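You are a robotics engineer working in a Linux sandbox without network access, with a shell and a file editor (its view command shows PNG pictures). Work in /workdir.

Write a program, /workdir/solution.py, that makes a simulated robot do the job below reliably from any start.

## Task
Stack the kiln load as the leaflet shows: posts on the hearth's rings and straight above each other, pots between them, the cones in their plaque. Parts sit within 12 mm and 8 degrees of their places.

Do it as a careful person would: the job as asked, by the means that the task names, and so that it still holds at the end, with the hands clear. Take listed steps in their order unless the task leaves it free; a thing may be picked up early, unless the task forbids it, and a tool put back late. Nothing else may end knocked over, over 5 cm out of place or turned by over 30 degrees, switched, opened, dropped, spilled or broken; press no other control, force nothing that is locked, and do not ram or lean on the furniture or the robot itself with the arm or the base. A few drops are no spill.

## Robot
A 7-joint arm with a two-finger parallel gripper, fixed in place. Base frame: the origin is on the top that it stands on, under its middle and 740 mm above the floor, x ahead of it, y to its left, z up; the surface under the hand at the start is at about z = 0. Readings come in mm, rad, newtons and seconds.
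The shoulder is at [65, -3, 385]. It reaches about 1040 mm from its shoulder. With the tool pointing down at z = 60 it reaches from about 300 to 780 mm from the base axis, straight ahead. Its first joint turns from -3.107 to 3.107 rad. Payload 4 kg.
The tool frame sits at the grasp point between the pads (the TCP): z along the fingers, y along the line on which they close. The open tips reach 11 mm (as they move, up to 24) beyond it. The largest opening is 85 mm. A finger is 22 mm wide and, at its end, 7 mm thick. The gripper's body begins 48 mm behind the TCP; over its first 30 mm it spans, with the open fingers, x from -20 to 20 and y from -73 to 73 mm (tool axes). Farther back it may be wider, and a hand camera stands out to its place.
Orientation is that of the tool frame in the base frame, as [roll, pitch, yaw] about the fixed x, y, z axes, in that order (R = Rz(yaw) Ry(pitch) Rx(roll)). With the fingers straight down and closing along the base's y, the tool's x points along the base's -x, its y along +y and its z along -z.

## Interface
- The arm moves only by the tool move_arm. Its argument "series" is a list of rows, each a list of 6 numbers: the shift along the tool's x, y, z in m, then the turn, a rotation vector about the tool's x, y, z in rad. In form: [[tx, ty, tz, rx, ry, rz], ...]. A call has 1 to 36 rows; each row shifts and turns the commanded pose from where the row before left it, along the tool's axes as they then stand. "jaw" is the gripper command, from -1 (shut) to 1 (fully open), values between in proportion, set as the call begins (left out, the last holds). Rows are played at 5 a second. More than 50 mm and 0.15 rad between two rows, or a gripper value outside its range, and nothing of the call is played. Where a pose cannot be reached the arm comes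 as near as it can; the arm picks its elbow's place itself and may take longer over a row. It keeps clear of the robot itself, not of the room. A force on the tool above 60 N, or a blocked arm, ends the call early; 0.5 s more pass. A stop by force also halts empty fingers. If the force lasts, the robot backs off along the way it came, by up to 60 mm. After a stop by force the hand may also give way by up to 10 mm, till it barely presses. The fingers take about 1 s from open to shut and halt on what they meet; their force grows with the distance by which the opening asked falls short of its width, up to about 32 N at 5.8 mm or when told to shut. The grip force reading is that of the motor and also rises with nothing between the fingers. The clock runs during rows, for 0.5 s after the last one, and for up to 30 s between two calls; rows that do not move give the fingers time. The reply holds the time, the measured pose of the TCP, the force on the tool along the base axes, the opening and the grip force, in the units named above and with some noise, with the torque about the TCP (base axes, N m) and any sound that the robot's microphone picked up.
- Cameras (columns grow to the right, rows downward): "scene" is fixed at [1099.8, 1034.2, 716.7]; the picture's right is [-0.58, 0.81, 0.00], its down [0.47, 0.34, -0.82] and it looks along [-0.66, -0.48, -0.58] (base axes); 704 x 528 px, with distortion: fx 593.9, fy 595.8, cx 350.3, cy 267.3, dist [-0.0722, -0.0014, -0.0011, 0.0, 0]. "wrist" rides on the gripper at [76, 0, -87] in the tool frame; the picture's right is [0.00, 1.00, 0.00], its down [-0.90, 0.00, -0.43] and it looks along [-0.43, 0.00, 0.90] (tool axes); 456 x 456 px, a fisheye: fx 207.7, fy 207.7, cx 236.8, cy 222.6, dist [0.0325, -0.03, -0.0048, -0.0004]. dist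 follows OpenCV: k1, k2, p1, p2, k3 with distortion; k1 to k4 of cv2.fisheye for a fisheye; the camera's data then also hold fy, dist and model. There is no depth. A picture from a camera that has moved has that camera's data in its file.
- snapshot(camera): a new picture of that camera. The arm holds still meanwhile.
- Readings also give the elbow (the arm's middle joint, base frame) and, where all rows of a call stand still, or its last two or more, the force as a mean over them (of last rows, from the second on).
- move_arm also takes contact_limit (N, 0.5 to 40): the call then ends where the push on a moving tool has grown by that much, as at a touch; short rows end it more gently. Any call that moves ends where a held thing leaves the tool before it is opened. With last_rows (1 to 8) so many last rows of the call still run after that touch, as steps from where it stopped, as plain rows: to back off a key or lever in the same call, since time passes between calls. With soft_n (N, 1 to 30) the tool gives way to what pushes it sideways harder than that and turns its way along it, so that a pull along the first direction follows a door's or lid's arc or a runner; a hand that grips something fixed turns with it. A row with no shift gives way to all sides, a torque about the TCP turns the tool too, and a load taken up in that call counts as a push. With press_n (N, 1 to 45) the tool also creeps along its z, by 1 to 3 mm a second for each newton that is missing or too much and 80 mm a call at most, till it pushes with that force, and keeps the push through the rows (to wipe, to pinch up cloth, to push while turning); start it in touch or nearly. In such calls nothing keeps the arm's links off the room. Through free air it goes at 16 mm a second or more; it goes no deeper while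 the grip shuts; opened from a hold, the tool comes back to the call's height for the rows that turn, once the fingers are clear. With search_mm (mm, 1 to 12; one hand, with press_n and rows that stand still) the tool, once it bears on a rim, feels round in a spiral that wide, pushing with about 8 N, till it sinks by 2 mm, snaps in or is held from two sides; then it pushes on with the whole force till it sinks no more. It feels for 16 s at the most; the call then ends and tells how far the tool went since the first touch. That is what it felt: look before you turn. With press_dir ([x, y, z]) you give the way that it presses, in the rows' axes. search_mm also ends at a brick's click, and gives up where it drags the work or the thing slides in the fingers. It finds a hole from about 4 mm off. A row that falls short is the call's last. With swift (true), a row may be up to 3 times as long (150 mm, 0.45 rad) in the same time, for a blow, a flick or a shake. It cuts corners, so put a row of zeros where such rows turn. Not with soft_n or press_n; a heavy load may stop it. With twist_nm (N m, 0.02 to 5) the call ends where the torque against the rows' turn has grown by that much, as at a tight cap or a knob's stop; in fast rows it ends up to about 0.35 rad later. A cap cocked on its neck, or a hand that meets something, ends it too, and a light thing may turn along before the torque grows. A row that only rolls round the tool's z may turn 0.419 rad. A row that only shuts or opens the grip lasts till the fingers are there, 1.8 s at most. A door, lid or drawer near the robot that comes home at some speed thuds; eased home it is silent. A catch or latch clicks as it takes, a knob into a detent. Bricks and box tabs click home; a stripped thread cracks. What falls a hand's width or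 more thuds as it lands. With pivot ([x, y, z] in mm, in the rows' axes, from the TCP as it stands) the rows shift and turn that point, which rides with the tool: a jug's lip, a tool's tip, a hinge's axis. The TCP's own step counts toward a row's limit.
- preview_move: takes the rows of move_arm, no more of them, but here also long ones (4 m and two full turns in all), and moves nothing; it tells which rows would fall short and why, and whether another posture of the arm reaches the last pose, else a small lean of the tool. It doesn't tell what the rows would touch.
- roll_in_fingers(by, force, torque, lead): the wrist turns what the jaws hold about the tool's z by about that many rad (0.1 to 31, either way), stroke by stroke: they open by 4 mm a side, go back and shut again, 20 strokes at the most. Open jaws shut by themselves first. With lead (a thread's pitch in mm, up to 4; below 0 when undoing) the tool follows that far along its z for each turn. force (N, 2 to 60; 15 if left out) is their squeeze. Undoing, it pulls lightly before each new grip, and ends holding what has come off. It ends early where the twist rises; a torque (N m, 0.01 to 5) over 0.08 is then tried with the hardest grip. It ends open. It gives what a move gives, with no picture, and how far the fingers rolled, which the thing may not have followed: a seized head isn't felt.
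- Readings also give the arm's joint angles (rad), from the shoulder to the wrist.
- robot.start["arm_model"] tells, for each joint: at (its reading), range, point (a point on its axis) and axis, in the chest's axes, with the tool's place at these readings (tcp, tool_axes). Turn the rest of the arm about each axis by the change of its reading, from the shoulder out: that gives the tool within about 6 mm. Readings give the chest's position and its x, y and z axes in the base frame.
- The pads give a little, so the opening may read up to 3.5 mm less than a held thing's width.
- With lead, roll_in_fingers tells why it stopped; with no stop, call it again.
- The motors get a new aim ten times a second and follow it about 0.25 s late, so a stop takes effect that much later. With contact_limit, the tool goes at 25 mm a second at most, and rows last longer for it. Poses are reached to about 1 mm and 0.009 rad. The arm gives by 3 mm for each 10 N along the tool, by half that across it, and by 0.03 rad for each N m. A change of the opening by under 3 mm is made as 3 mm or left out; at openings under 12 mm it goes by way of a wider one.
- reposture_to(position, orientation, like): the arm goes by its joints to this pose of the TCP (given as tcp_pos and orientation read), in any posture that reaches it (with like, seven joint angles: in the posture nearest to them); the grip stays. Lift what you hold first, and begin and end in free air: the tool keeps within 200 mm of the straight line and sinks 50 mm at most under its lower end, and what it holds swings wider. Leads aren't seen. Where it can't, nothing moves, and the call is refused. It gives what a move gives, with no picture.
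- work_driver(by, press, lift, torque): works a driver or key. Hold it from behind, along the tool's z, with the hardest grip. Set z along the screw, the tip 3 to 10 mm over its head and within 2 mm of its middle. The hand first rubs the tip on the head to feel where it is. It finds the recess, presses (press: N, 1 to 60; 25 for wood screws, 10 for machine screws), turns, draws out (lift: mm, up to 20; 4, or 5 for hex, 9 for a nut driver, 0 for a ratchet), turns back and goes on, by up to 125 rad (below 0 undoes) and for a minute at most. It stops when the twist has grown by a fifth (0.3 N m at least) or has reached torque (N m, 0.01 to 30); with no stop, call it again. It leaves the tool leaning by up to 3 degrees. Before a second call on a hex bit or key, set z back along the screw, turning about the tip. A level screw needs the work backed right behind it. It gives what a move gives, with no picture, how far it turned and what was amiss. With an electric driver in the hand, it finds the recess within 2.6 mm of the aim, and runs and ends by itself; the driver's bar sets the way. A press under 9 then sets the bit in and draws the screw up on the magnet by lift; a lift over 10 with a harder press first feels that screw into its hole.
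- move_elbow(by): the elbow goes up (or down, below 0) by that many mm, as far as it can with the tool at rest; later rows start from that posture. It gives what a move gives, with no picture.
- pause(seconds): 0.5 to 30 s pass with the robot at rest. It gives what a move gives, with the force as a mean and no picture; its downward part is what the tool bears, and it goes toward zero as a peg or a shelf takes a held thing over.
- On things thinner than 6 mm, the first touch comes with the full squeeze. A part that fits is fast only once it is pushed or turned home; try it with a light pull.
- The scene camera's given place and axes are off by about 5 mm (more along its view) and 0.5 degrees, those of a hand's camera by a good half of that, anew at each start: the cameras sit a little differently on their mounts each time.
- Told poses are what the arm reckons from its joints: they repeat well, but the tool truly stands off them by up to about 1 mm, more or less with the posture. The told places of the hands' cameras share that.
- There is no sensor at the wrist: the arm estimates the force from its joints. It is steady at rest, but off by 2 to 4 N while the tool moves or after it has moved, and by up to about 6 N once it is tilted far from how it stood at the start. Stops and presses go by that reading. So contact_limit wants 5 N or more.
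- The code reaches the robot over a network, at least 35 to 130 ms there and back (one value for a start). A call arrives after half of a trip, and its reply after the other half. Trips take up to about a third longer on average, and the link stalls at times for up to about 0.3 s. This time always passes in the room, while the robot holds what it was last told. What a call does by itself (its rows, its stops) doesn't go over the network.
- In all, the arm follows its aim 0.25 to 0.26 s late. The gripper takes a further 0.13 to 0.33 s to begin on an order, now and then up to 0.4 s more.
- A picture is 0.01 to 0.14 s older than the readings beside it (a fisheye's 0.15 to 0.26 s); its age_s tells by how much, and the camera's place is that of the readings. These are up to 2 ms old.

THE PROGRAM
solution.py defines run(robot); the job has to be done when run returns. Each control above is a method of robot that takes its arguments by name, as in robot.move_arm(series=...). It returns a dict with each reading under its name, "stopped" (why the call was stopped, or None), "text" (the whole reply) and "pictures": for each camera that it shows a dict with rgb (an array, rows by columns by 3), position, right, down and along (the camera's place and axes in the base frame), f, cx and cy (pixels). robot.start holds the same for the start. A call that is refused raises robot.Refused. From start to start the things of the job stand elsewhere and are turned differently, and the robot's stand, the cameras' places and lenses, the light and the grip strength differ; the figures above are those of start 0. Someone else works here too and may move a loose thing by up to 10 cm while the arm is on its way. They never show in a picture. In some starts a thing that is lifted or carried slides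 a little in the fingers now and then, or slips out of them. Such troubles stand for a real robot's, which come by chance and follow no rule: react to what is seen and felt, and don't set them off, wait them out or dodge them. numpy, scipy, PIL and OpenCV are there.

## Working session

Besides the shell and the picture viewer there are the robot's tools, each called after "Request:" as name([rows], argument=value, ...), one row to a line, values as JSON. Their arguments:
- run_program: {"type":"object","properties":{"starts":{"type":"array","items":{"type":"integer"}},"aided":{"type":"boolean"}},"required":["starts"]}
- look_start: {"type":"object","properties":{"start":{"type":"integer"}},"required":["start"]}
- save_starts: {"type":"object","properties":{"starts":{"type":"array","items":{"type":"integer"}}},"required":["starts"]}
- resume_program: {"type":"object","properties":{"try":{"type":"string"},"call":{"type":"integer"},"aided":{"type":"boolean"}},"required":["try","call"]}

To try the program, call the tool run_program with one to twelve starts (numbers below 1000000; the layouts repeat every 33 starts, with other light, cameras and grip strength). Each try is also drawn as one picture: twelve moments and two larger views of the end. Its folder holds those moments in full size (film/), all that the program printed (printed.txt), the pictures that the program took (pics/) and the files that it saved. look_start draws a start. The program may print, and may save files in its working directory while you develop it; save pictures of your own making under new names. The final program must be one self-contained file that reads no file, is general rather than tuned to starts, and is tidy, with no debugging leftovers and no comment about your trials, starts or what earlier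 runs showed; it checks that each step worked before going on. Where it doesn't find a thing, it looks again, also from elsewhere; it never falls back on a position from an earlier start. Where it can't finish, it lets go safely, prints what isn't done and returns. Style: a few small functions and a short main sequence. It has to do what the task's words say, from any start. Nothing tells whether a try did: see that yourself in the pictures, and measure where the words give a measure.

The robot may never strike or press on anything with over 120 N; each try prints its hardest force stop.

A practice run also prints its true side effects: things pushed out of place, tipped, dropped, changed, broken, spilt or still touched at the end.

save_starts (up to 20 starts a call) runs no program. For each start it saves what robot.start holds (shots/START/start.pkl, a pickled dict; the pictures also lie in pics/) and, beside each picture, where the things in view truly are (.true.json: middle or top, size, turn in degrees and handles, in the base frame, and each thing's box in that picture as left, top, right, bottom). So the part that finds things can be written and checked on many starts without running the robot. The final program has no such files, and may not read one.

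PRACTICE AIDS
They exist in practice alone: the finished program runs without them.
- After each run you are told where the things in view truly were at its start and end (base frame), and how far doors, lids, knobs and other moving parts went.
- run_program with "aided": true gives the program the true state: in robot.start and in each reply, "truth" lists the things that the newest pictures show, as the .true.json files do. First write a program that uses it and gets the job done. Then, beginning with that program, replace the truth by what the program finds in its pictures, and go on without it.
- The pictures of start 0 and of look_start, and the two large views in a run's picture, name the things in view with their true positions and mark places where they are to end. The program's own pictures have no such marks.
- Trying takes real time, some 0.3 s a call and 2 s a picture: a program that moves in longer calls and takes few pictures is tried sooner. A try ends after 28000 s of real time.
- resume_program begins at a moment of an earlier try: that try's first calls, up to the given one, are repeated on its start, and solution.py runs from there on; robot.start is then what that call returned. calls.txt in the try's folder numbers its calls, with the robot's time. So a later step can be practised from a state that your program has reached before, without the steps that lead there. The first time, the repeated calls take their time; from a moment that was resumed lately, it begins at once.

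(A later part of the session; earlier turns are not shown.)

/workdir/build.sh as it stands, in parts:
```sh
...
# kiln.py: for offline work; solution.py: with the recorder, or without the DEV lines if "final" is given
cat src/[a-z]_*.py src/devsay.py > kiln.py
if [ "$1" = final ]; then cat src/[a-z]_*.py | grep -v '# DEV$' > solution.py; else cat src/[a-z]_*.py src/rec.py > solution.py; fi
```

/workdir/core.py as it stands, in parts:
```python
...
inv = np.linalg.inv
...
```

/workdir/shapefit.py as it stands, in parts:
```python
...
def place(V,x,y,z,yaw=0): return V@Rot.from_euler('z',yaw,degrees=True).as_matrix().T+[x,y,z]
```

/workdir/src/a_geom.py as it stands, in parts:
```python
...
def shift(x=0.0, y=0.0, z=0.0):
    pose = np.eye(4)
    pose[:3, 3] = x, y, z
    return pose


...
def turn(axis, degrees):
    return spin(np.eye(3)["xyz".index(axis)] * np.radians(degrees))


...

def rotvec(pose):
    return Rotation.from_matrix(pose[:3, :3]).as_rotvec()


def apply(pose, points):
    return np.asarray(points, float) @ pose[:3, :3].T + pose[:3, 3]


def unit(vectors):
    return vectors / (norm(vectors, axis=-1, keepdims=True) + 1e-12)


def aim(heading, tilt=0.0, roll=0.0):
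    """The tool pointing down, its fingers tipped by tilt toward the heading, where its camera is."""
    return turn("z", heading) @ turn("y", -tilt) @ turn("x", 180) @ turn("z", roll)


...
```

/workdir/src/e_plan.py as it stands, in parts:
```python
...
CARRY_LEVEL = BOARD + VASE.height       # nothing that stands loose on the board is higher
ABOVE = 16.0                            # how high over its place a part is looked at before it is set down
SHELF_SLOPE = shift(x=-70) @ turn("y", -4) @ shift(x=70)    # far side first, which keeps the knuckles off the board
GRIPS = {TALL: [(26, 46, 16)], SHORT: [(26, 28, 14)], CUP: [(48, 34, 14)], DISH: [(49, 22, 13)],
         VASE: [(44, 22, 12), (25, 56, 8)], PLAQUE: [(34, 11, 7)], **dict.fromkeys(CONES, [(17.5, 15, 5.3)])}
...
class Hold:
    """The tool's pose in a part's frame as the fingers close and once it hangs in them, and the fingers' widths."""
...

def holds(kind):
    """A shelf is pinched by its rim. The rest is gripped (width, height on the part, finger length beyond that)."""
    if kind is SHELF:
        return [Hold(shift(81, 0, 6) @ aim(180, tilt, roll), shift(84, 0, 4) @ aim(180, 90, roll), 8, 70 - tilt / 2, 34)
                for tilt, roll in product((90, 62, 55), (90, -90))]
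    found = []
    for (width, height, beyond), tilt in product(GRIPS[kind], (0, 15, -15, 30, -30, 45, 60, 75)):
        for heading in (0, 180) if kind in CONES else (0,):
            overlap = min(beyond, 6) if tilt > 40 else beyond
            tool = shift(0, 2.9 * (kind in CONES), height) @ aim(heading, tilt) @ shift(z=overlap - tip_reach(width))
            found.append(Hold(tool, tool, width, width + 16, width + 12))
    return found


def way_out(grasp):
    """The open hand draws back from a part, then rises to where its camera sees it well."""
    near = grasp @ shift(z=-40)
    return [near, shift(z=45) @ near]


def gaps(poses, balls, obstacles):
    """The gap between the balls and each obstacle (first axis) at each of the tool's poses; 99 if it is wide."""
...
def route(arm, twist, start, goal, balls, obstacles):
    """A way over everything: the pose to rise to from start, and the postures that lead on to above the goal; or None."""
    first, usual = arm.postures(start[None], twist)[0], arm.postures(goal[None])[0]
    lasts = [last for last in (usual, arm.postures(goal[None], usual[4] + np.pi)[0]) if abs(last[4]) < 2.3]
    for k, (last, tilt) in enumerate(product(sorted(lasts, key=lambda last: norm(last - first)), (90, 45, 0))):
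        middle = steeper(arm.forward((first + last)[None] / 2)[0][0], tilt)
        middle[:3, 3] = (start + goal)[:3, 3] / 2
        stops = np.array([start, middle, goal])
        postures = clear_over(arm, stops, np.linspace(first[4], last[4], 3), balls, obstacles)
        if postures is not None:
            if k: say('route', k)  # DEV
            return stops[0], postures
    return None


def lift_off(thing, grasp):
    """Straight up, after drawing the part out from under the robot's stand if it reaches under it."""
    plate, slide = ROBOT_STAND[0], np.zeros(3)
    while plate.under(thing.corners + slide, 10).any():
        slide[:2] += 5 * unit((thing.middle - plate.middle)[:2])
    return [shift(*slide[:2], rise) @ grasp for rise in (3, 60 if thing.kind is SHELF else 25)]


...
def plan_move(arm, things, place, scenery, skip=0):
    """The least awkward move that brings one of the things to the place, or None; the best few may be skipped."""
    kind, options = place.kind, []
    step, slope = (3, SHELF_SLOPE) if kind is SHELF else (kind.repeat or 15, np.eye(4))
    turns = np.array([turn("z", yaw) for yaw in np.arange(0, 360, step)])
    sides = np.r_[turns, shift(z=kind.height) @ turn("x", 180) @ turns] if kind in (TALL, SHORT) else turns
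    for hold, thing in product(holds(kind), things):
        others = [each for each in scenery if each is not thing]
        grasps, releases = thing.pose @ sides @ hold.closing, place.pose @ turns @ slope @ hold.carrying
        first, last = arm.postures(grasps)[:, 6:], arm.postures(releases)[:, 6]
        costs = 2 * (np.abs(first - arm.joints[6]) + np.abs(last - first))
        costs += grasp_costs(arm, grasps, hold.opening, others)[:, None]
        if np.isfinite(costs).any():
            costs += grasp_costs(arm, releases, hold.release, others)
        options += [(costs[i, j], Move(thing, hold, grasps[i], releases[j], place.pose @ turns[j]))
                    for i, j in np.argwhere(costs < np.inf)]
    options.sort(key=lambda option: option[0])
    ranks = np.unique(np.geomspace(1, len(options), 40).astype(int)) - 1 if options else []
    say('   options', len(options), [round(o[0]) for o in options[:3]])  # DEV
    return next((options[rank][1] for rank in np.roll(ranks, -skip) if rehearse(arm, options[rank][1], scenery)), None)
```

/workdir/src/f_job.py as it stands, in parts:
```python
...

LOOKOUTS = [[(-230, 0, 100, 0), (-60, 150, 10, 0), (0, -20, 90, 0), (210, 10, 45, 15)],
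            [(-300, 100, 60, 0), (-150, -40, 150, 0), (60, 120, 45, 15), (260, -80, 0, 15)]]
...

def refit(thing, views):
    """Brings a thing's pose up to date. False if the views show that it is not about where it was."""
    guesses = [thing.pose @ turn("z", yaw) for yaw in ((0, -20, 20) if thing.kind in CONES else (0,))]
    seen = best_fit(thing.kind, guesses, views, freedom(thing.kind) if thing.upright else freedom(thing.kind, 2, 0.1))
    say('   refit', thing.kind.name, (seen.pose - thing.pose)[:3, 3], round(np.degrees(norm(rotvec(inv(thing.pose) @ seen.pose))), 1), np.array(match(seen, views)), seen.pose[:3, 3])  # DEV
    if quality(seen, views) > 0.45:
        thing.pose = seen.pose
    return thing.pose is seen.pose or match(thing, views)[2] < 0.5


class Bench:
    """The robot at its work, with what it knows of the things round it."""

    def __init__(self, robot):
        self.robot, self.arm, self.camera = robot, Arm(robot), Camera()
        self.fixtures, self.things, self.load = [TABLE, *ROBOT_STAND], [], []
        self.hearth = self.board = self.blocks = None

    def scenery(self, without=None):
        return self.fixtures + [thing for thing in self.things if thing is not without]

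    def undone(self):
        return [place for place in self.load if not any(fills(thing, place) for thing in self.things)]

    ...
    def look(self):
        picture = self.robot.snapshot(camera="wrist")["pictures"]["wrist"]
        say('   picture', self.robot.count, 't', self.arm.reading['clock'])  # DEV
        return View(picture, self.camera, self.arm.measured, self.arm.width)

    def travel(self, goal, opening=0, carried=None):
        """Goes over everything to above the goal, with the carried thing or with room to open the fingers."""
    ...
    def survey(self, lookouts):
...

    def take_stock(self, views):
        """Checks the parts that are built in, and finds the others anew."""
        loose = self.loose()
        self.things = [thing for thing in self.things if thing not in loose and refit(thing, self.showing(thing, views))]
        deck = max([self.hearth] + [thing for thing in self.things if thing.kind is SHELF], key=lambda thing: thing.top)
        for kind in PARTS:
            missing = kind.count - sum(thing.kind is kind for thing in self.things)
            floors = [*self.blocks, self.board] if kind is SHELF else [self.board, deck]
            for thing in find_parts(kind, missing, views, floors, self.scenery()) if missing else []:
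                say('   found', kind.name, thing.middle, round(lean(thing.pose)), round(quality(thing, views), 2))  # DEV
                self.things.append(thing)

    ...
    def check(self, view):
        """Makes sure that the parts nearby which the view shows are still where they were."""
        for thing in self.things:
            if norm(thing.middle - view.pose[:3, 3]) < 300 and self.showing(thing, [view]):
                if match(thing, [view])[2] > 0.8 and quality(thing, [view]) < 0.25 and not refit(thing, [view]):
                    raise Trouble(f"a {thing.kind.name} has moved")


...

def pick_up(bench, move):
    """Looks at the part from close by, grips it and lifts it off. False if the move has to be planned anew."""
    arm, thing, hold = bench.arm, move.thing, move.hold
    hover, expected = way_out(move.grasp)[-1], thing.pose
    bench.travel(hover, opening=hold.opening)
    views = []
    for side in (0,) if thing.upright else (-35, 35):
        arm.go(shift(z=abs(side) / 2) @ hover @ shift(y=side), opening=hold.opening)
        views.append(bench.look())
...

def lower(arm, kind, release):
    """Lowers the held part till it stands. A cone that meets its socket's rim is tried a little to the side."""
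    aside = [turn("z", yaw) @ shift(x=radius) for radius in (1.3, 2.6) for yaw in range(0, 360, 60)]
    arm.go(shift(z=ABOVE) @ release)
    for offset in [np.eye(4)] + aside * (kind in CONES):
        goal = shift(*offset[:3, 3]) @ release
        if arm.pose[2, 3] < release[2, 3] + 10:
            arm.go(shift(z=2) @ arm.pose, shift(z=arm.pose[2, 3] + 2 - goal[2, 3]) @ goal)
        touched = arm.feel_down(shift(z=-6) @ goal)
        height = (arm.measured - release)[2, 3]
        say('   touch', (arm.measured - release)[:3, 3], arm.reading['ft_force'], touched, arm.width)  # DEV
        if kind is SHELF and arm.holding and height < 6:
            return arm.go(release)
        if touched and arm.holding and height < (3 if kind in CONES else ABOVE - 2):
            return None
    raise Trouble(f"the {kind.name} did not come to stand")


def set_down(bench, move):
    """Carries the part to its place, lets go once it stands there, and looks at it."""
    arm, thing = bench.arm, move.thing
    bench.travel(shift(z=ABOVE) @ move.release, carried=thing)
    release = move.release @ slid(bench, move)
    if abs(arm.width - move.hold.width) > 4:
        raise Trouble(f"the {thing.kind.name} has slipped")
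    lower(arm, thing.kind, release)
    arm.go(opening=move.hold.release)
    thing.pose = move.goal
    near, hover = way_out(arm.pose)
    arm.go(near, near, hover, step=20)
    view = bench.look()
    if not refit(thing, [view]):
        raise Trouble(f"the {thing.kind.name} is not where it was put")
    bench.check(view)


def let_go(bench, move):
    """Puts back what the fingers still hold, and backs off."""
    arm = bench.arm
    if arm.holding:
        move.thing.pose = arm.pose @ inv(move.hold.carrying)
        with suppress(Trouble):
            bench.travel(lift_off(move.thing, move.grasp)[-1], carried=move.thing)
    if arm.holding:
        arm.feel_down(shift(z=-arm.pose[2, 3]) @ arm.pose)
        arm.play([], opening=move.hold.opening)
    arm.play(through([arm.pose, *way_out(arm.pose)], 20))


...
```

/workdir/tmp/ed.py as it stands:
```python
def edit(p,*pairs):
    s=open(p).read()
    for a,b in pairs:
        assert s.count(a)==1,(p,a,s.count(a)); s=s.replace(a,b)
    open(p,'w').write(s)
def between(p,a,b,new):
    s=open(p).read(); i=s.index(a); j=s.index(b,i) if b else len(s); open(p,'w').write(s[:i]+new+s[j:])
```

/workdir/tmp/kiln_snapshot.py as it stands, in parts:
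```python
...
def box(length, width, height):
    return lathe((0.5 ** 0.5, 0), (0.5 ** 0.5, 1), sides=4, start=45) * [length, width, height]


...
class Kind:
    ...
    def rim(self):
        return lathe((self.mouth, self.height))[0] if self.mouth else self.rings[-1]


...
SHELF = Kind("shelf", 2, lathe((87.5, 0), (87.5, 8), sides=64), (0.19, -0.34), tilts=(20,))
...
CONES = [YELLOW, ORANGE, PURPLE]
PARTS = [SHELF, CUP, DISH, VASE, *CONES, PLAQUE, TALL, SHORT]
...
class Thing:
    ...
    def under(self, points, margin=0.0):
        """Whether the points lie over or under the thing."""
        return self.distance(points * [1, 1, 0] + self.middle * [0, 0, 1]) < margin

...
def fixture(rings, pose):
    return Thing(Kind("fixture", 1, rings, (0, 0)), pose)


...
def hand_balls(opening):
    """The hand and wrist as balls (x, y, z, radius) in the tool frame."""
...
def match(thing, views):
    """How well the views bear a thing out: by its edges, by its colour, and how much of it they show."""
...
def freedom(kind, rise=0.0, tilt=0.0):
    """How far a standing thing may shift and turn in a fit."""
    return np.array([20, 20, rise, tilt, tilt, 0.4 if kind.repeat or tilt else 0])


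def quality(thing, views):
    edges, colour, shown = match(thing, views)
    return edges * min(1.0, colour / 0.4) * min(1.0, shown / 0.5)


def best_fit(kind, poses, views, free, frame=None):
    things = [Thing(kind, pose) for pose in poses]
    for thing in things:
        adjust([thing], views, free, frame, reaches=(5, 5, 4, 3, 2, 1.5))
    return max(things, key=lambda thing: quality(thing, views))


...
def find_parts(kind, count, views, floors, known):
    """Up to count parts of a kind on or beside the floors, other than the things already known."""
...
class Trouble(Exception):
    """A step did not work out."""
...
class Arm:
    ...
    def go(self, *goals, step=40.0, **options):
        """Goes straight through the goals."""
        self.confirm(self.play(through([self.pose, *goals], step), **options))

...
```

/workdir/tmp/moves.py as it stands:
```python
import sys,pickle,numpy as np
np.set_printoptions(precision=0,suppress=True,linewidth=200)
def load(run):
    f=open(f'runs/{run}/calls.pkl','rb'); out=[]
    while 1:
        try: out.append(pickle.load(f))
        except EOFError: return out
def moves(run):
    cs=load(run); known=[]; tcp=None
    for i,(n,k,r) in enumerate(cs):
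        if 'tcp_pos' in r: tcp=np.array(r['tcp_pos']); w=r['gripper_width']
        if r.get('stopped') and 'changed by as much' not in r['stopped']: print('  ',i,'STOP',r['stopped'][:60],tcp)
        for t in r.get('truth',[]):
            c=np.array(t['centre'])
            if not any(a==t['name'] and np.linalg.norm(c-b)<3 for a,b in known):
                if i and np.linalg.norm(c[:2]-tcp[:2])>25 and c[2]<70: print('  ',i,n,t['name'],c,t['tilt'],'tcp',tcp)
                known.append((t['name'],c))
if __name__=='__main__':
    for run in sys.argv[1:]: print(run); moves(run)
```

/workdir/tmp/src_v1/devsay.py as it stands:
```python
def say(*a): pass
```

```bash
cd /workdir && cat dev.py ed.py; ls runs tmp; ls runs/015_start2 | head -30; cat tmp/stats.py tmp/held.py
```

```text
from kiln import *
import lib,json,pickle,time
from lib import save
np.set_printoptions(precision=2,suppress=True,linewidth=200)
ALL=[0]+list(range(2,33))+[34]
def tool_of(pic):
    t=shift(*pic['position']); t[:3,:3]=np.transpose([pic['right'],pic['down'],pic['along']])
    m=shift(76,0,-87); m[:3,:3]=np.transpose([[0,1,0],unit(np.array([-.9,0,-.43])),unit(np.array([-.43,0,.9]))])
    return t@inv(m)
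def mkview(pic,cam=None,opening=85):
    v=View(pic,cam or Camera(),tool_of(pic),opening); v.rgb=pic['rgb']; return v
def pv(run,n,cam=None,opening=85): return mkview(lib.loadpic(f'runs/{run}/pics/{n:03d}_wrist.png'),cam,opening)
def draw(v,things,s=2,mask=True,gamma=1):
    im=cv2.resize(v.rgb,None,fx=s,fy=s,interpolation=cv2.INTER_CUBIC); im=(255*(im/255.)**gamma).astype(np.uint8)
    if mask:
        cs,_=cv2.findContours(cv2.resize((v.clear>.5).astype(np.uint8),None,fx=s,fy=s),cv2.RETR_LIST,cv2.CHAIN_APPROX_NONE); cv2.drawContours(im,cs,-1,(255,0,255))
    for t in things:
        for p in outline(t,v)[1]: cv2.circle(im,[int(round(x)) for x in (p+.5)*s-.5],1 if s>1.5 else 0,(0,255,255),-1)
    return im
def crop(v,things,n=200,pad=1.3,gamma=1):
    px=v.project(apply(things[0].pose,things[0].kind.rings.reshape(-1,3))); m=(px.max(0)+px.min(0))/2; s=n/np.ptp(px,axis=0).max()/pad
    im=cv2.warpAffine(v.rgb,np.array([[s,0,n/2-s*m[0]],[0,s,n/2-s*m[1]]]),(n,n),flags=cv2.INTER_CUBIC); im=(255*(im/255.)**gamma).astype(np.uint8)
    for t in things:
        for p in outline(t,v)[1]: cv2.circle(im,[int(round(x)) for x in (p-m)*s+n/2],0 if n<250 else 1,(0,255,255),-1)
    return im
def sheet(name,ims,cols):
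    H=max(i.shape[0] for i in ims);W=max(i.shape[1] for i in ims)
    ims=[cv2.copyMakeBorder(i,0,H-i.shape[0],0,W-i.shape[1],0) for i in ims]
    while len(ims)%cols: ims.append(ims[0]*0)
    save(name,np.vstack([np.hstack(ims[i:i+cols]) for i in range(0,len(ims),cols)]))
def text(im,t): cv2.putText(im,str(t),(3,13),0,.45,(0,0,0),3); cv2.putText(im,str(t),(3,13),0,.45,(255,255,0),1); return im
import glob,os
def calls(run):
    f=open(f'/workdir/runs/{run}/calls.pkl','rb'); out=[]; files=sorted(glob.glob(f'/workdir/runs/{run}/pics/*.png'),key=lambda p:int(os.path.basename(p).split('_')[0]))
    while 1:
        try: out.append(pickle.load(f))
        except EOFError: break
    for name,kw,r in out:
        for c,p in r['pictures'].items():
            k=next(x for x in files if x.endswith(c+'.png')); files.remove(k); p['rgb']=cv2.imread(k)[:,:,::-1].copy(); p['file']=os.path.basename(k)
    return out
def rpose(r):
    p=shift(*r['tcp_pos']); p[:3,:3]=Rotation.from_euler('xyz',r['orientation']).as_matrix(); return p
def wviews(cs,cam):
    vs=[]
    for n,kw,r0 in cs:
        if 'tcp_pos' in r0: r=r0
        if 'wrist' in r0['pictures']:
            p=r0['pictures']['wrist']; v=View(p,cam,rpose(r),r['gripper_width']); v.rgb=p['rgb']; v.file=p['file']; v.reading=r; vs.append(v)
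    return vs
NAMES={'tall kiln post':TALL,'short kiln post':SHORT,'sake cup':CUP,'sauce dish':DISH,'round kiln shelf':SHELF,'bud vase':VASE}
def true_things(s): return [(NAMES[t['name']],np.array(t['centre']),t['tilt']) for t in lib.truth(s)]
def setup(run,n=5):
    cs=calls(run); cam=Camera(); vs=wviews(cs,cam); v=mkview(cs[0][2]['pictures']['scene']); res=[]
    H=find_hearth(v); H.pose=max((H.pose@turn('z',k) for k in (0,120,240)),key=lambda p:p[:2,1]@(p[:2,3]-[60,0]))
    adjust([H],vs[:n],freedom(HEARTH),camera_freedom=np.array([3,3,3,.006,.006,.006]),reaches=(12,10,8,6,4,3,2,2))
    g=apply(H.pose,[(x,y,0) for x in range(-420,421,20) for y in range(-100,200,20)])
    cam.cast=np.median(np.vstack([sample(v.tints,v.project(g))[v.shows(v.project(g))] for v in vs[:n]]),0)-BOARD_TINT
    return cs,vs,H,v
def wire(im,v,t,s,col=(0,255,255)):
    R=t.kind.rings; L=[np.r_[r,r[:1]] for r in R]+[R[:,i] for i in range(0,R.shape[1],max(1,R.shape[1]//4))]
    for l in L:
        P=np.vstack([np.linspace(a,b,12) for a,b in zip(l,l[1:])]); cv2.polylines(im,[((v.project(apply(t.pose,P))+.5)*s).astype(np.int32)],0,col)
    return im
class Replay:
    class Refused(Exception): pass
    def __init__(s,run): s.cs=calls(run); s.start=s.cs[0][2]; s.count=0
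    def __getattr__(s,name):
        def call(**kw):
            s.count+=1
            while s.cs[s.count][0]!=name: s.count+=1
            return s.cs[s.count][2]
        return call
def edit(p,*pairs):
    s=open(p).read()
    for a,b in pairs:
        assert s.count(a)==1,(p,a,s.count(a)); s=s.replace(a,b)
    open(p,'w').write(s)
def between(p,a,b,new):
    s=open(p).read(); i=s.index(a); j=s.index(b,i) if b else len(s); open(p,'w').write(s[:i]+new+s[j:])
runs:
003_start15
004_start0
005_start0
006_start0
007_start0
008_start0
009_start0
010_start15
010_start18
010_start2
010_start4
010_start6
010_start8
011_start0
012_start0
013_start0
014_start0
014_start2
014_start5
014_start6
014_start7
014_start8
015_start10
015_start11
015_start12
015_start15
015_start2
015_start3
015_start4
015_start5
015_start6
015_start7
015_start8
015_start9

tmp:
a.png
b.png
bundle.py
col.py
d5.png
d5.py
d6.png
d6.py
d7.png
d7.py
e0.npy
e1.npy
ed.py
exp.py
front.py
held.py
hop.py
kiln_snapshot.py
kin.py
layouts.pkl
layouts.py
leaf.py
m1.png
m2.png
m3.png
mkexp.py
mock.out
mock.py
mont.py
moves.py
o1
o1.txt
o2
o2.txt
shapes.py
shapes2.py
sheet.py
shelves.py
src_v1
stats.py
stock.py
t1.py
t2.py
t3.py
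t4.py
t5.py
t6.py
t7.py
tilts.py
calls.pkl
calls.txt
film
film.png
log.txt
pics
printed.txt
solution.py
import re,sys,glob,collections,numpy as np
np.set_printoptions(precision=2,suppress=True,linewidth=200)
Q=collections.defaultdict(list); I=collections.defaultdict(list); T=collections.defaultdict(list); G=collections.defaultdict(list)
q=lambda m: m[0]*min(1,m[1]/.4)*min(1,m[2]/.5)
for f in sorted(sum((glob.glob(f'runs/{p}*/log.txt') for p in sys.argv[1:]),[])):
    phase=None
    for l in open(f):
        a=[np.array(x.replace(',',' ').split(),float) for x in re.findall(r'\[([^\]]*)\]',l)] if l.startswith(('   refit','   in hand','   touch')) else 0
        if l.startswith('   from'): kind=l[8:l.index(' [')]; phase='hover'
        if l.startswith('   refit') and phase:
            Q[kind,phase].append((q(a[1]),f[5:-8])); phase=None
        if l.startswith('   in hand'): I[kind].append((q(a[3])-q(a[2]),np.linalg.norm(a[0]),f[5:-8]))
        if l.startswith('   touch'): T[kind].append(a[0][2]); phase='placed'
        if l.startswith('   grip'): G[kind].append(float(l.split()[1]))
for k in sorted(Q): s=sorted(Q[k]); print(k,len(s),np.array([x[0] for x in s[:4]]),s[0][1],round(s[len(s)//2][0],2))
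for k in sorted(I): s=sorted(I[k])[::-1]; print(k,'gain',[(round(float(a),2),round(float(b),1)) for a,b,c in s[:3]],'touch',np.sort(T[k])[[0,len(T[k])//2,-3,-2,-1]],'grip',np.percentile(G[k],[0,5,50,100]))
# how the held thing truly sits in the tool frame over time
import sys
sys.path.insert(0,'tmp')
from moves import load
from dev import *
np.set_printoptions(precision=1)
for run in sys.argv[1:]:
    cs=load(run); ref=None; out=[]
    for i,(n,k,r) in enumerate(cs):
        if 'tcp_pos' not in r: continue
        P=rpose(r); hold=r['grip_force']>15 and r['gripper_width']>3
        if not hold: ref=None; continue
        ts=[t for t in r.get('truth',[]) if norm(np.array(t['centre'])-P[:3,3])<(100 if r['gripper_width']<12 else 32) and ('shelf' in t['name'])==(r['gripper_width']<12)]
        if not ts: continue
        t=min(ts,key=lambda t:norm(np.array(t['centre'])-P[:3,3])); c=apply(inv(P),t['centre'])
        if ref is not None and norm(c-ref)>2.5: out.append(f"{i} {n[:4]} {t['name'][-6:]} d{c-ref} tilt {t['tilt']} w {r['gripper_width']} z {P[2,3]:.0f}")
        if ref is None or norm(c-ref)>2.5: ref=c
    print(run,'; '.join(out))
```

View /workdir/start0/pics/000_scene.png

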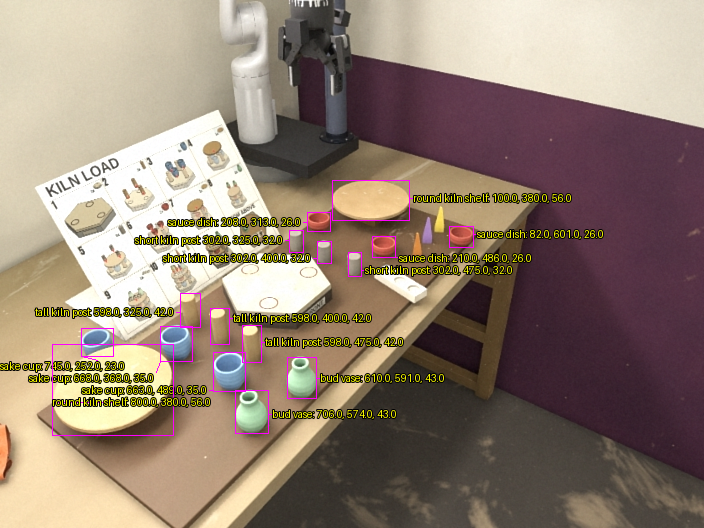

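```bash
cd /workdir && cat tmp/moves.py tmp/shelves.py; for s in 2 3 4 5 6 7 8 9 10 11 12 15; do echo "== $s"; grep -E "TROUBLE|REFUSED|route" runs/015_start$s/log.txt | tr '\n' ';' | cut -c1-600; echo; tail -2 runs/015_start$s/log.txt | cut -c1-200; done
```

```text
import sys,pickle,numpy as np
np.set_printoptions(precision=0,suppress=True,linewidth=200)
def load(run):
    f=open(f'runs/{run}/calls.pkl','rb'); out=[]
    while 1:
        try: out.append(pickle.load(f))
        except EOFError: return out
def moves(run):
    cs=load(run); known=[]; tcp=None
    for i,(n,k,r) in enumerate(cs):
        if 'tcp_pos' in r: tcp=np.array(r['tcp_pos']); w=r['gripper_width']
        if r.get('stopped') and 'changed by as much' not in r['stopped']: print('  ',i,'STOP',r['stopped'][:60],tcp)
        for t in r.get('truth',[]):
            c=np.array(t['centre'])
            if not any(a==t['name'] and np.linalg.norm(c-b)<3 for a,b in known):
                if i and np.linalg.norm(c[:2]-tcp[:2])>25 and c[2]<70: print('  ',i,n,t['name'],c,t['tilt'],'tcp',tcp)
                known.append((t['name'],c))
if __name__=='__main__':
    for run in sys.argv[1:]: print(run); moves(run)
import sys
sys.path.insert(0,'tmp')
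from moves import load
from dev import *
np.set_printoptions(precision=1)
for run in sys.argv[1:]:
    cs=load(run); H=None
    for n,k,r in cs:
        for t in r.get('truth',[]):
            if t['name']=='kiln hearth': H=np.array(t['centre'])
    for i,(n,k,r) in enumerate(cs):
        if n=='snapshot' and cs[i-1][2].get('gripper_width',99)<12 and i+4<len(cs):
            def sh(j):
                r=cs[j][2]; P=rpose(r); t=min((t for t in r['truth'] if 'shelf' in t['name']),key=lambda t:norm(np.array(t['centre'])-P[:3,3])); return P,np.array(t['centre']),t['tilt']
            P,c,tl=sh(i-1); j=next(j for j in range(i+1,len(cs)) if cs[j][0]=='snapshot'); R=sh(j-3)[0]
            ax=unit(R[:3,2]*[1,1,0]); ay=np.array([-ax[1],ax[0],0]); f=lambda c: np.array([(c-H)@ax,(c-H)@ay]) if H is not None else c[:2]
            print(run,i,'F',cs[i-1][2]['grip_force'],'in hand',apply(inv(P),c),'maxtilt',max(sh(q)[2] for q in range(i-8,i) if 'tcp_pos' in cs[q][2]),[f(sh(q)[1]).round().tolist() for q in range(i+1,j)])
== 2
route 1;route 1;

   picture 401 t 684.8
   refit shelf [3.17 0.29 0.  ] 0.0 [0.57 0.38 1.  ] [458.13 402.3  156.  ]
== 3
   REFUSED hop [ 1.57  0.4   0.    1.71 -0.    1.03  0.88];TROUBLE stopped in row 5: the held thing left the tool; the commanded pose is now the measured one 96;route 2;route 2;route 1;route 1;

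   picture 420 t 722.1
   picture 424 t 728.7
== 4
TROUBLE stopped in row 3: the force on the tool changed by as much as was asked; the commanded pose now lies on the row's line, as far along as the tool got 190;

   picture 207 t 358.7
   refit shelf [ 4.01 -1.08  0.  ] 0.0 [0.81 0.89 3.41] [454.91 300.18 108.  ]
== 5
route 1;route 1;route 2;route 2;

   picture 405 t 686.6
   refit shelf [1.77 0.62 0.  ] 0.0 [0.53 0.47 1.  ] [448.3  403.18 156.  ]
== 6
route 1;route 1;route 2;route 2;TROUBLE a yellow cone has moved 384;

   picture 397 t 710.1
   picture 401 t 714.7
== 7
TROUBLE stopped in row 4: the held thing left the tool; the commanded pose is now the measured one 115;route 1;route 1;

   picture 423 t 748.9
   picture 427 t 755.9
== 8
TROUBLE the fingers missed the dish 228;

   picture 245 t 422.4
   refit shelf [3.81 0.7  0.  ] 0.0 [0.76 0.69 3.36] [452.29 399.73 108.  ]
== 9
route 1;route 1;

   picture 396 t 653.9
   refit shelf [1.75 2.23 0.  ] 0.0 [0.58 0.46 1.  ] [453.07 404.12 156.  ]
== 10
TROUBLE the fingers missed the cup 96;route 2;route 2;route 2;route 2;

   picture 423 t 734.8
   picture 427 t 741.9
== 11
route 1;route 1;route 2;route 2;

   picture 406 t 730.5
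   refit shelf [ 1.38 -0.22  0.  ] 0.0 [0.62 0.45 0.94] [444.86 401.82 156.  ]
== 12
route 2;route 2;route 2;route 2;route 2;TROUBLE the shelf is not held as it should be 292;

   picture 310 t 546.8
   picture 314 t 551.4
== 15
route 1;route 1;

   picture 402 t 689.6
   refit shelf [0.43 0.64 0.  ] 0.0 [0.61 0.47 1.  ] [ 532.79 -108.12  156.  ]
```

```bash
cd /workdir && OMP_NUM_THREADS=1 python tmp/held.py $(ls runs | grep -E '^01[45]') 2>&1 | cut -c1-900
```

```text
014_start0 
014_start2 
014_start5 
014_start6 
014_start7 229 move e dish d[ 0.6 -0.1  7.9] tilt 1 w 48.5 z 67
014_start8 
015_start10 
015_start11 268 repo  shelf d[-0.3  2.5 -0.4] tilt 40 w 8.2 z 219
015_start12 211 move e dish d[-0.2 -0.8  2.8] tilt 0 w 48.8 z 127; 269 repo  shelf d[-1.6  1.1  9.8] tilt 90 w 8.2 z 347
015_start15 136 repo  shelf d[-0.5  3.4 -1.1] tilt 31 w 8.2 z 180; 273 repo  shelf d[ 0.2 -2.9 -0.6] tilt 5 w 8.2 z 252
015_start2 156 move n post d[-0.4  0.4  2.8] tilt 1 w 26.0 z 74; 271 move  shelf d[-0.   3.1  0.2] tilt 28 w 8.0 z 219
015_start3 291 move  shelf d[ 0.7 -8.3  1. ] tilt 36 w 8.0 z 218
015_start4 134 move  shelf d[-0.7 11.7  1.2] tilt 36 w 8.0 z 201
015_start5 256 move e dish d[-2.1 -1.4  0.2] tilt 3 w 49.6 z 254; 272 move  shelf d[0.2 2.6 0.6] tilt 29 w 8.0 z 221
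015_start6 
015_start7 164 repo  shelf d[ 0.4 -2.5  0.6] tilt 27 w 8.1 z 185
015_start8 
015_start9 266 move  shelf d[-0.2 -2.7  0.3] tilt 29 w 8.0 z 214; 274 move  shelf d[-0.8  2.8 -0. ] tilt 3 w 8.0 z 166
```

```bash
cd /workdir && OMP_NUM_THREADS=1 python tmp/moves.py $(ls runs | grep -E '^01[45]') 2>&1 | cut -c1-200; OMP_NUM_THREADS=1 python - <<'E'
import sys
sys.path.insert(0,'tmp')
from moves import load
import numpy as np
for run,a,b in (('015_start4',184,191),('015_start8',221,229),('015_start10',89,97)):
    cs=load(run); print(run)
    for i in range(a,b):
        n,k,r=cs[i]; print(i,n,len(k.get('series',[])),r.get('clock'),r.get('tcp_pos'),r.get('gripper_width'))
E
```

```text
014_start0
014_start2
014_start5
014_start6
   98 STOP stopped in row 5: the held thing left the tool; the commande [662. 406.  84.]
014_start7
014_start8
015_start10
   93 move_arm sake cup [603. 434.  35.] 0 tcp [653. 407.  76.]
015_start11
015_start12
015_start15
015_start2
015_start3
   96 STOP stopped in row 5: the held thing left the tool; the commande [628. 250.  70.]
015_start4
015_start5
015_start6
015_start7
   115 STOP stopped in row 4: the held thing left the tool; the commande [662. 488. 138.]
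015_start8
   225 move_arm sauce dish [479. 551.  26.] 0 tcp [402. 580.  67.]
015_start9
015_start4
184 snapshot 0 None None None
185 reposture_to 0 326.4 [399.6, 296.5, 194.2] 38.4
186 reposture_to 0 328.2 [290.5, 246.5, 143.9] 38.4
187 move_arm 3 329.4 [289.9, 246.0, 128.0] 42.4
188 snapshot 0 None None None
189 move_arm 6 331.3 [295.0, 241.0, 75.6] 44.1
190 move_arm 8 332.4 [294.3, 241.6, 76.2] 42.4
015_start8
221 reposture_to 0 382.4 [425.7, 516.5, 178.6] 61.6
222 reposture_to 0 383.7 [401.3, 580.1, 126.7] 61.6
223 move_arm 3 384.8 [401.7, 579.1, 126.9] 65.6
224 snapshot 0 None None None
225 move_arm 6 386.7 [402.1, 579.7, 66.7] 65.6
226 move_arm 8 388.9 [401.5, 579.1, 41.6] 65.6
227 move_arm 1 390.8 [401.5, 579.1, 41.7] 0.0
228 move_arm 1 392.6 [401.5, 579.1, 41.6] 65.1
015_start10
89 reposture_to 0 166.4 [548.3, 430.2, 155.0] 60.9
90 reposture_to 0 167.7 [649.3, 406.9, 136.4] 60.9
91 move_arm 3 169.6 [648.9, 407.3, 136.7] 64.8
92 snapshot 0 None None None
93 move_arm 6 171.6 [652.9, 406.6, 76.3] 64.8
94 move_arm 8 173.8 [659.7, 406.6, 52.7] 64.8
95 move_arm 1 175.6 [659.7, 406.7, 52.9] 0.0
96 move_arm 1 177.3 [659.7, 406.7, 52.8] 64.4
```

```bash
cd /workdir && cp -r src tmp/src_v2 && python - <<'E'
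from ed import *
J='src/f_job.py'; P='src/e_plan.py'
between(J,'def refit(','class Bench','''def refit(thing, views):
    """Brings a thing's pose up to date. False if the views show that it is not about where it was."""
    kind = thing.kind
    views = [view for view in views if unit(view.pose[:3, 3] - thing.middle)[2] > 0.35]
    if match(thing, views)[2] < 0.5:
        return True
    free = freedom(kind) if thing.upright else freedom(kind, rise=2, tilt=0.1)
    guesses = [thing.pose @ turn("z", yaw) for yaw in ((0, -20, 20) if kind in CONES else (0,))]
    seen = best_fit(kind, guesses, views, free)
    if quality(seen, views) < 0.7:
        seen = best_fit(kind, guesses + [step @ pose for step in ring_of_shifts(9) for pose in guesses], views, free)
    say('   refit', thing.kind.name, (seen.pose - thing.pose)[:3, 3], round(np.degrees(norm(rotvec(inv(thing.pose) @ seen.pose))), 1), np.array(match(seen, views)), seen.pose[:3, 3])  # DEV
    if quality(seen, views) > (0.35 if kind in CONES else 0.5):
        thing.pose = seen.pose
    return thing.pose is seen.pose


''')
between(J,'        deck = max([self.hearth]','            for thing in find_parts','''        for kind in PARTS:
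            missing = kind.count - sum(thing.kind is kind for thing in self.things)
''')
edit(J,('''            for thing in find_parts(kind, missing, views, floors, self.scenery()) if missing else []:''',
'''            for thing in find_parts(kind, missing, views, self.floors(kind), self.scenery()) if missing else []:'''),
('''    def take_stock(self, views):''','''    def floors(self, kind):
        """What a loose part of the kind may stand on: also the load's top, and whatever is to bear the next part."""
        decks = [thing for thing in self.things if thing.kind is SHELF and self.hearth.under(thing.middle)]
        floors = [self.board, *(self.blocks if kind is SHELF else [max([self.hearth, *decks], key=lambda deck: deck.top)])]
        return floors + [fixture(box(90, 90, 1), place.pose @ shift(z=-1)) for place in self.undone()[:1]
                         if place.kind is kind and kind in (SHELF, *CONES)]

    def take_stock(self, views):'''))
between(J,'def pick_up(','def lower(','''def take_aim(bench, move, poses):
    """Looks at the part from the poses and shifts the grasp to suit. False if the hand has no room there."""
    thing, expected, views = move.thing, move.thing.pose, []
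    for pose in poses:
        bench.arm.go(pose, step=20, opening=move.hold.opening)
        views.append(bench.look())
    if not refit(thing, views):
        raise Trouble(f"the {thing.kind.name} is not where it was")
    bench.check(views[-1])
    move.grasp = thing.pose @ inv(expected) @ move.grasp
    ways = np.array([move.grasp, *way_out(move.grasp)])
    return gaps(ways, hand_balls(move.hold.opening), bench.scenery(thing)).min() > 0


def pick_up(bench, move):
    """Closes in on the part, grips it and lifts it off. False if the move has to be planned anew."""
    arm, thing, hold, hover = bench.arm, move.thing, move.hold, way_out(move.grasp)[-1]
    bench.travel(hover, opening=hold.opening)
    lookouts = [hover] if thing.upright else [shift(z=18) @ hover @ shift(y=side) for side in (-35, 35)]
    if not take_aim(bench, move, lookouts):
        return False
    arm.go(way_out(move.grasp)[-1])
    if not take_aim(bench, move, way_out(move.grasp)[:1]):
        return False
    arm.go(way_out(move.grasp)[0], move.grasp, step=5, contact_limit=10)
    arm.go(opening=0)
    say('   grip', arm.width, arm.reading['grip_force'], arm.reading['ft_force'], (inv(move.grasp) @ arm.measured)[:3, 3])  # DEV
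    if thing.kind is not SHELF and abs(arm.width - hold.width) > 4:
        arm.go(opening=hold.opening)
        raise Trouble(f"the fingers missed the {thing.kind.name}")
    arm.go(*lift_off(thing, move.grasp), step=15)
    thing.pose = arm.pose @ inv(hold.carrying)
    say('   lifted', arm.width, arm.reading['mean force'])  # DEV
    DROP(bench, move, 'lifted')  # DEV
    return True


''')
edit(J,('''    aside = [turn("z", yaw) @ shift(x=radius) for radius in (1.3, 2.6) for yaw in range(0, 360, 60)]
''',''),('''    for offset in [np.eye(4)] + aside * (kind in CONES):
        goal = shift(*offset[:3, 3]) @ release
''','''    for offset in [np.eye(4)] + (ring_of_shifts(1.3) + ring_of_shifts(2.6)) * (kind in CONES):
        goal = offset @ release
'''))
between(J,'def set_down(','def let_go(','''def check_grip(arm, move):
    if abs(arm.width - move.hold.width) > 4:
        raise Trouble(f"the {move.thing.kind.name} is not held as it should be")


def set_down(bench, move):
    """Carries the part to its place, lets go once it stands there, and looks at it."""
    arm, thing = bench.arm, move.thing
    check_grip(arm, move)
    bench.travel(shift(z=ABOVE) @ move.release, carried=thing)
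    DROP(bench, move, 'carried')  # DEV
    check_grip(arm, move)
    lower(arm, thing.kind, move.release)
    arm.go(opening=move.hold.release)
    thing.pose = move.goal
    near, hover = way_out(arm.pose)
    arm.go(near, near, hover, step=20)
    for view in bench.survey([OVERHEAD]) if thing.kind is SHELF else [bench.look()]:
        if not refit(thing, [view]):
            raise Trouble(f"the {thing.kind.name} is not where it was put")
        bench.check(view)


''')
edit(J,('''LOOKOUTS = [[(-230, 0, 100, 0), (-60, 150, 10, 0), (0, -20, 90, 0), (210, 10, 45, 15)],''','''OVERHEAD = (0, -20, 90, 0)      # the hand's x, y, heading and tilt, from the hearth
LOOKOUTS = [[(-230, 0, 100, 0), (-60, 150, 10, 0), OVERHEAD, (210, 10, 45, 15)],'''))
edit('src/a_geom.py',('def rotvec(pose):','''def ring_of_shifts(radius):
    return [shift(*apply(turn("z", yaw), (radius, 0, 0))) for yaw in range(0, 360, 60)]


def rotvec(pose):'''))
edit(P,('ABOVE = 16.0                            # how high over its place a part is looked at before it is set down\nSHELF_SLOPE = shift(x=-70) @ turn("y", -4) @ shift(x=70)    # far side first, which keeps the knuckles off the board\n',
 'ABOVE = 20.0                            # from this high over its place a part is felt down\n'))
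between(P,'def holds(kind):','    found = []','''def sloped(degrees):
    """A shelf resting on its far side with the gripped side raised, which keeps the knuckles off the board."""
    return shift(x=-70) @ turn("y", -degrees) @ shift(x=70)


def holds(thing):
    """A shelf is pinched by its rim. The rest is gripped (width, height on the part, finger length beyond that)."""
    kind = thing.kind
    if kind is SHELF:
        level = {roll: shift(85.5, 0, 4) @ aim(180, 90, roll) for roll in (90, -90)}
        if thing.top > 100:
            return [Hold(sloped(3) @ shift(x=-2) @ tool, shift(x=-2) @ tool, 8, 34, 34) for tool in level.values()]
        return [Hold(shift(81, 0, 6) @ aim(180, tilt, roll), level[roll], 8, 70 - tilt / 2, 34)
                for tilt, roll in product((62, 55), level)]
''')
edit(P,('(3, SHELF_SLOPE)','(3, sloped(4))'),('    for hold, thing in product(holds(kind), things):','    for thing, hold in ((thing, hold) for thing in things for hold in holds(thing)):'),
('''    for k, (last, tilt) in enumerate(product(sorted(lasts, key=lambda last: norm(last - first)), (90, 45, 0))):''','''    for last, tilt in product(sorted(lasts, key=lambda last: norm(last - first)), (90, 45, 0)):'''),
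("            if k: say('route', k)  # DEV\n",""))
open('src/rec.py','a').write('''
def DROP(bench, move, when): pass
_run = run
def run(robot):
    try: _run(robot)
    except Exception:
        import traceback; say(traceback.format_exc()); print('CRASH')
''')
open('src/devsay.py','a').write('''def DROP(bench, move, when): pass
''')
E
cat src/devsay.py; ./build.sh; grep -h "from shelf" runs/01[45]*/log.txt | sed 's/.*tilt/tilt/' | sort | uniq -c; cat tmp/mock.py tmp/stock.py; OMP_NUM_THREADS=1 python tmp/shelves.py 015_start{2,3,4,5,9,11,15} | cut -c1-260
```

```text
def say(*a): pass
def DROP(bench, move, when): pass
      3 tilt 55 86 width 8
     20 tilt 62 86 width 8
import sys,warnings; warnings.filterwarnings('ignore')
from dev import *
import kiln
LAY=pickle.load(open('tmp/layouts.pkl','rb'))
class Mock:
    def __init__(s,n): s.start=lib.load(n)
def world(n):
    d=LAY[n]; H=Thing(HEARTH,d['H']); things=[Thing(PARTS[i],p) for i,p in d['things'] if not(PARTS[i] is ORANGE and apply(inv(H.pose),p[:3,3])[1]<0)]
    if not any(t.kind is ORANGE for t in things): things.append(Thing(ORANGE,H.pose@shift(-275,140,0)))
    fx=[TABLE,*ROBOT_STAND,H,*ware_board(H.pose),Thing(LEAFLET,d['L'])]
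    return H,things,fx
def goto(a,goal,balls,obs):
    r=route(a,a.joints[4],a.pose,goal,balls,obs); a.reading={**a.reading,'joint angles':a.postures(goal[None],r[1][-1,4])[0]}; a.pose=goal
    return a.forward(r[1])[0][:,2,3].round(),np.abs(np.diff(r[1],axis=0)).max(1).sum().round(1)
def line_to(a,goal): a.reading={**a.reading,'joint angles':a.postures(goal[None],a.joints[4])[0]}; a.pose=goal
def sim(n,verbose=False):
    H,things,fx=world(n); a=Arm(Mock(n)); done=[]; t0=time.time(); notes=[]
    rk=[]; kiln.say=lambda *x: rk.append(x[1]) if x[0]=='route' else 0
    cnt=[0]; old=kiln.rehearse
    def reh(*x): cnt[0]+=1; return old(*x)
    kiln.rehearse=reh
    goto(a,H.pose@shift(210,10,260)@aim(45,15),load_balls(85),fx+things)
    for place in kiln_load(H.pose):
        cnt[0]=0; rk.clear(); t1=time.time()
        sp=[t for t in things if t.kind is place.kind and t not in done]
        if place.kind is SHELF: sp=[max(sp,key=lambda t:norm(t.pose[:2,3]))]
        m=plan_move(a,sp,place,fx+things)
        if m is None:
            notes.append(f'FAIL {place.kind.name}'); t=next(t for t in things if t.kind is place.kind and t not in done); t.pose=place.pose; done.append(t); continue
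        others=[t for t in fx+things if t is not m.thing]; near,hover=way_out(m.grasp); rel=m.release
        r1=goto(a,hover,load_balls(max(a.width,m.hold.opening)),fx+things); line_to(a,m.grasp); q1=a.joints; line_to(a,lift_off(m.thing,m.grasp)[-1])
        r2=goto(a,shift(z=ABOVE)@rel,load_balls(m.hold.width,place.kind,m.hold.carrying),others); line_to(a,rel); q2=a.joints; line_to(a,way_out(rel)[-1])
        a.reading['gripper_width']=m.hold.release
        g1=gaps(np.array([m.grasp,near]),hand_balls(m.hold.opening),others).min(); g2=gaps(np.array([rel,way_out(rel)[0]]),hand_balls(m.hold.release),others).min()
        line=f"{place.kind.name} at {m.thing.pose[:2,3].round()} tilt {180-lean(m.grasp):.0f}/{180-lean(rel):.0f} az {(bearing(m.grasp[:3,2])+180-bearing(H.pose[:3,0]))%360:.0f}/{(bearing(rel[:3,2])+180-bearing(H.pose[:3,0]))%360:.0f} gap {g1:.0f}/{g2:.0f} tries {cnt[0]} r{rk[-2:]} {r2[0] if place.kind is SHELF else ''}"
        if verbose: print(line,f'w {m.hold.width} {r1} {r2}',q1,q2,f'{time.time()-t1:.1f}s',flush=True)
        elif cnt[0]>1 or (min(g1,g2)<5 and place.kind not in CONES+[PLAQUE]) or place.kind is SHELF or 180-lean(rel)>40: notes.append(line)
        m.thing.pose=m.goal; done.append(m.thing)
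    kiln.rehearse=old
    print(n,f'{time.time()-t0:.0f}s','; '.join(notes),flush=True)
if __name__=='__main__':
    for n in sys.argv[1:]: sim(int(n),len(sys.argv)==2)
import sys
from dev import *
import kiln
for run in sys.argv[1:]:
    r=Replay(run); b=Bench(r); t0=time.time()
    if len(sys.argv)==2: kiln.say=lambda *a: print(*a)
    b.survey=lambda l,r=r,b=b: wviews(r.cs,b.camera)[1:5] if l is LOOKOUTS[0] else print('SECOND') or []
    b.get_bearings(); s=int(run.split('start')[1]); s=s if s==34 else (s%33 if s%33!=1 else 34)
    errs=[]
    for k,c,tilt in true_things(s):
        t=min((t for t in b.things if t.kind is k),key=lambda t:norm(t.middle-c),default=None)
        if t is None or norm(t.middle-c)>3.5 or tilt>3 or not t.upright: errs.append((k.name,c,tilt,t and t.middle.round(),t and round(lean(t.pose))))
    print(run,len(b.things),f'{time.time()-t0:.0f}s',b.hearth.pose[:2,3],errs)
015_start2 139 F 31.4 in hand [ 0.2  0.6 85.4] maxtilt 28 [[452.0, 400.0], [453.0, 401.0], [452.0, 400.0], [451.0, 400.0], [451.0, 400.0]]
015_start2 277 F 32.1 in hand [-1.2  1.1 91. ] maxtilt 46 [[459.0, 402.0], [458.0, 402.0], [458.0, 402.0], [457.0, 402.0], [457.0, 402.0]]
015_start3 165 F 38.6 in hand [ 0.5  0.4 88.2] maxtilt 90 [[355.0, 399.0], [355.0, 399.0], [355.0, 399.0], [354.0, 399.0], [354.0, 399.0]]
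015_start3 297 F 38.9 in hand [-0.5 -0.7 86.4] maxtilt 46 [[354.0, 400.0], [354.0, 400.0], [354.0, 400.0], [353.0, 400.0], [353.0, 400.0]]
015_start4 139 F 26.0 in hand [-0.2  1.2 88.1] maxtilt 36 [[455.0, 301.0], [455.0, 301.0], [455.0, 301.0], [454.0, 300.0], [454.0, 300.0]]
015_start5 141 F 34.8 in hand [ 2.1  0.4 85.2] maxtilt 29 [[452.0, 400.0], [452.0, 400.0], [451.0, 400.0], [450.0, 400.0], [450.0, 400.0]]
015_start5 279 F 34.5 in hand [ 0.2  0.3 83.7] maxtilt 46 [[450.0, 401.0], [451.0, 402.0], [450.0, 402.0], [449.0, 401.0], [449.0, 401.0]]
015_start9 139 F 25.6 in hand [ 0.7  0.8 85.2] maxtilt 29 [[453.0, 401.0], [453.0, 401.0], [453.0, 401.0], [452.0, 401.0], [452.0, 401.0]]
015_start9 272 F 26.3 in hand [ 1.5 -0.3 86.3] maxtilt 46 [[453.0, 403.0], [454.0, 403.0], [453.0, 403.0], [452.0, 403.0], [452.0, 403.0]]
015_start11 139 F 25.1 in hand [ 1.8  0.8 86.5] maxtilt 29 [[451.0, 400.0], [452.0, 401.0], [451.0, 401.0], [450.0, 401.0], [450.0, 401.0]]
015_start11 273 F 24.6 in hand [ 0.9  0.4 83.8] maxtilt 46 [[448.0, 400.0], [448.0, 401.0], [448.0, 401.0], [447.0, 401.0], [447.0, 401.0]]
015_start15 141 F 28.4 in hand [ 1.2  1.2 87. ] maxtilt 31 [[533.0, -110.0], [533.0, -110.0], [533.0, -110.0], [532.0, -110.0], [532.0, -110.0]]
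015_start15 275 F 28.9 in hand [ 0.  -1.  84.8] maxtilt 46 [[532.0, -107.0], [532.0, -108.0], [532.0, -107.0], [531.0, -107.0], [531.0, -107.0]]
```

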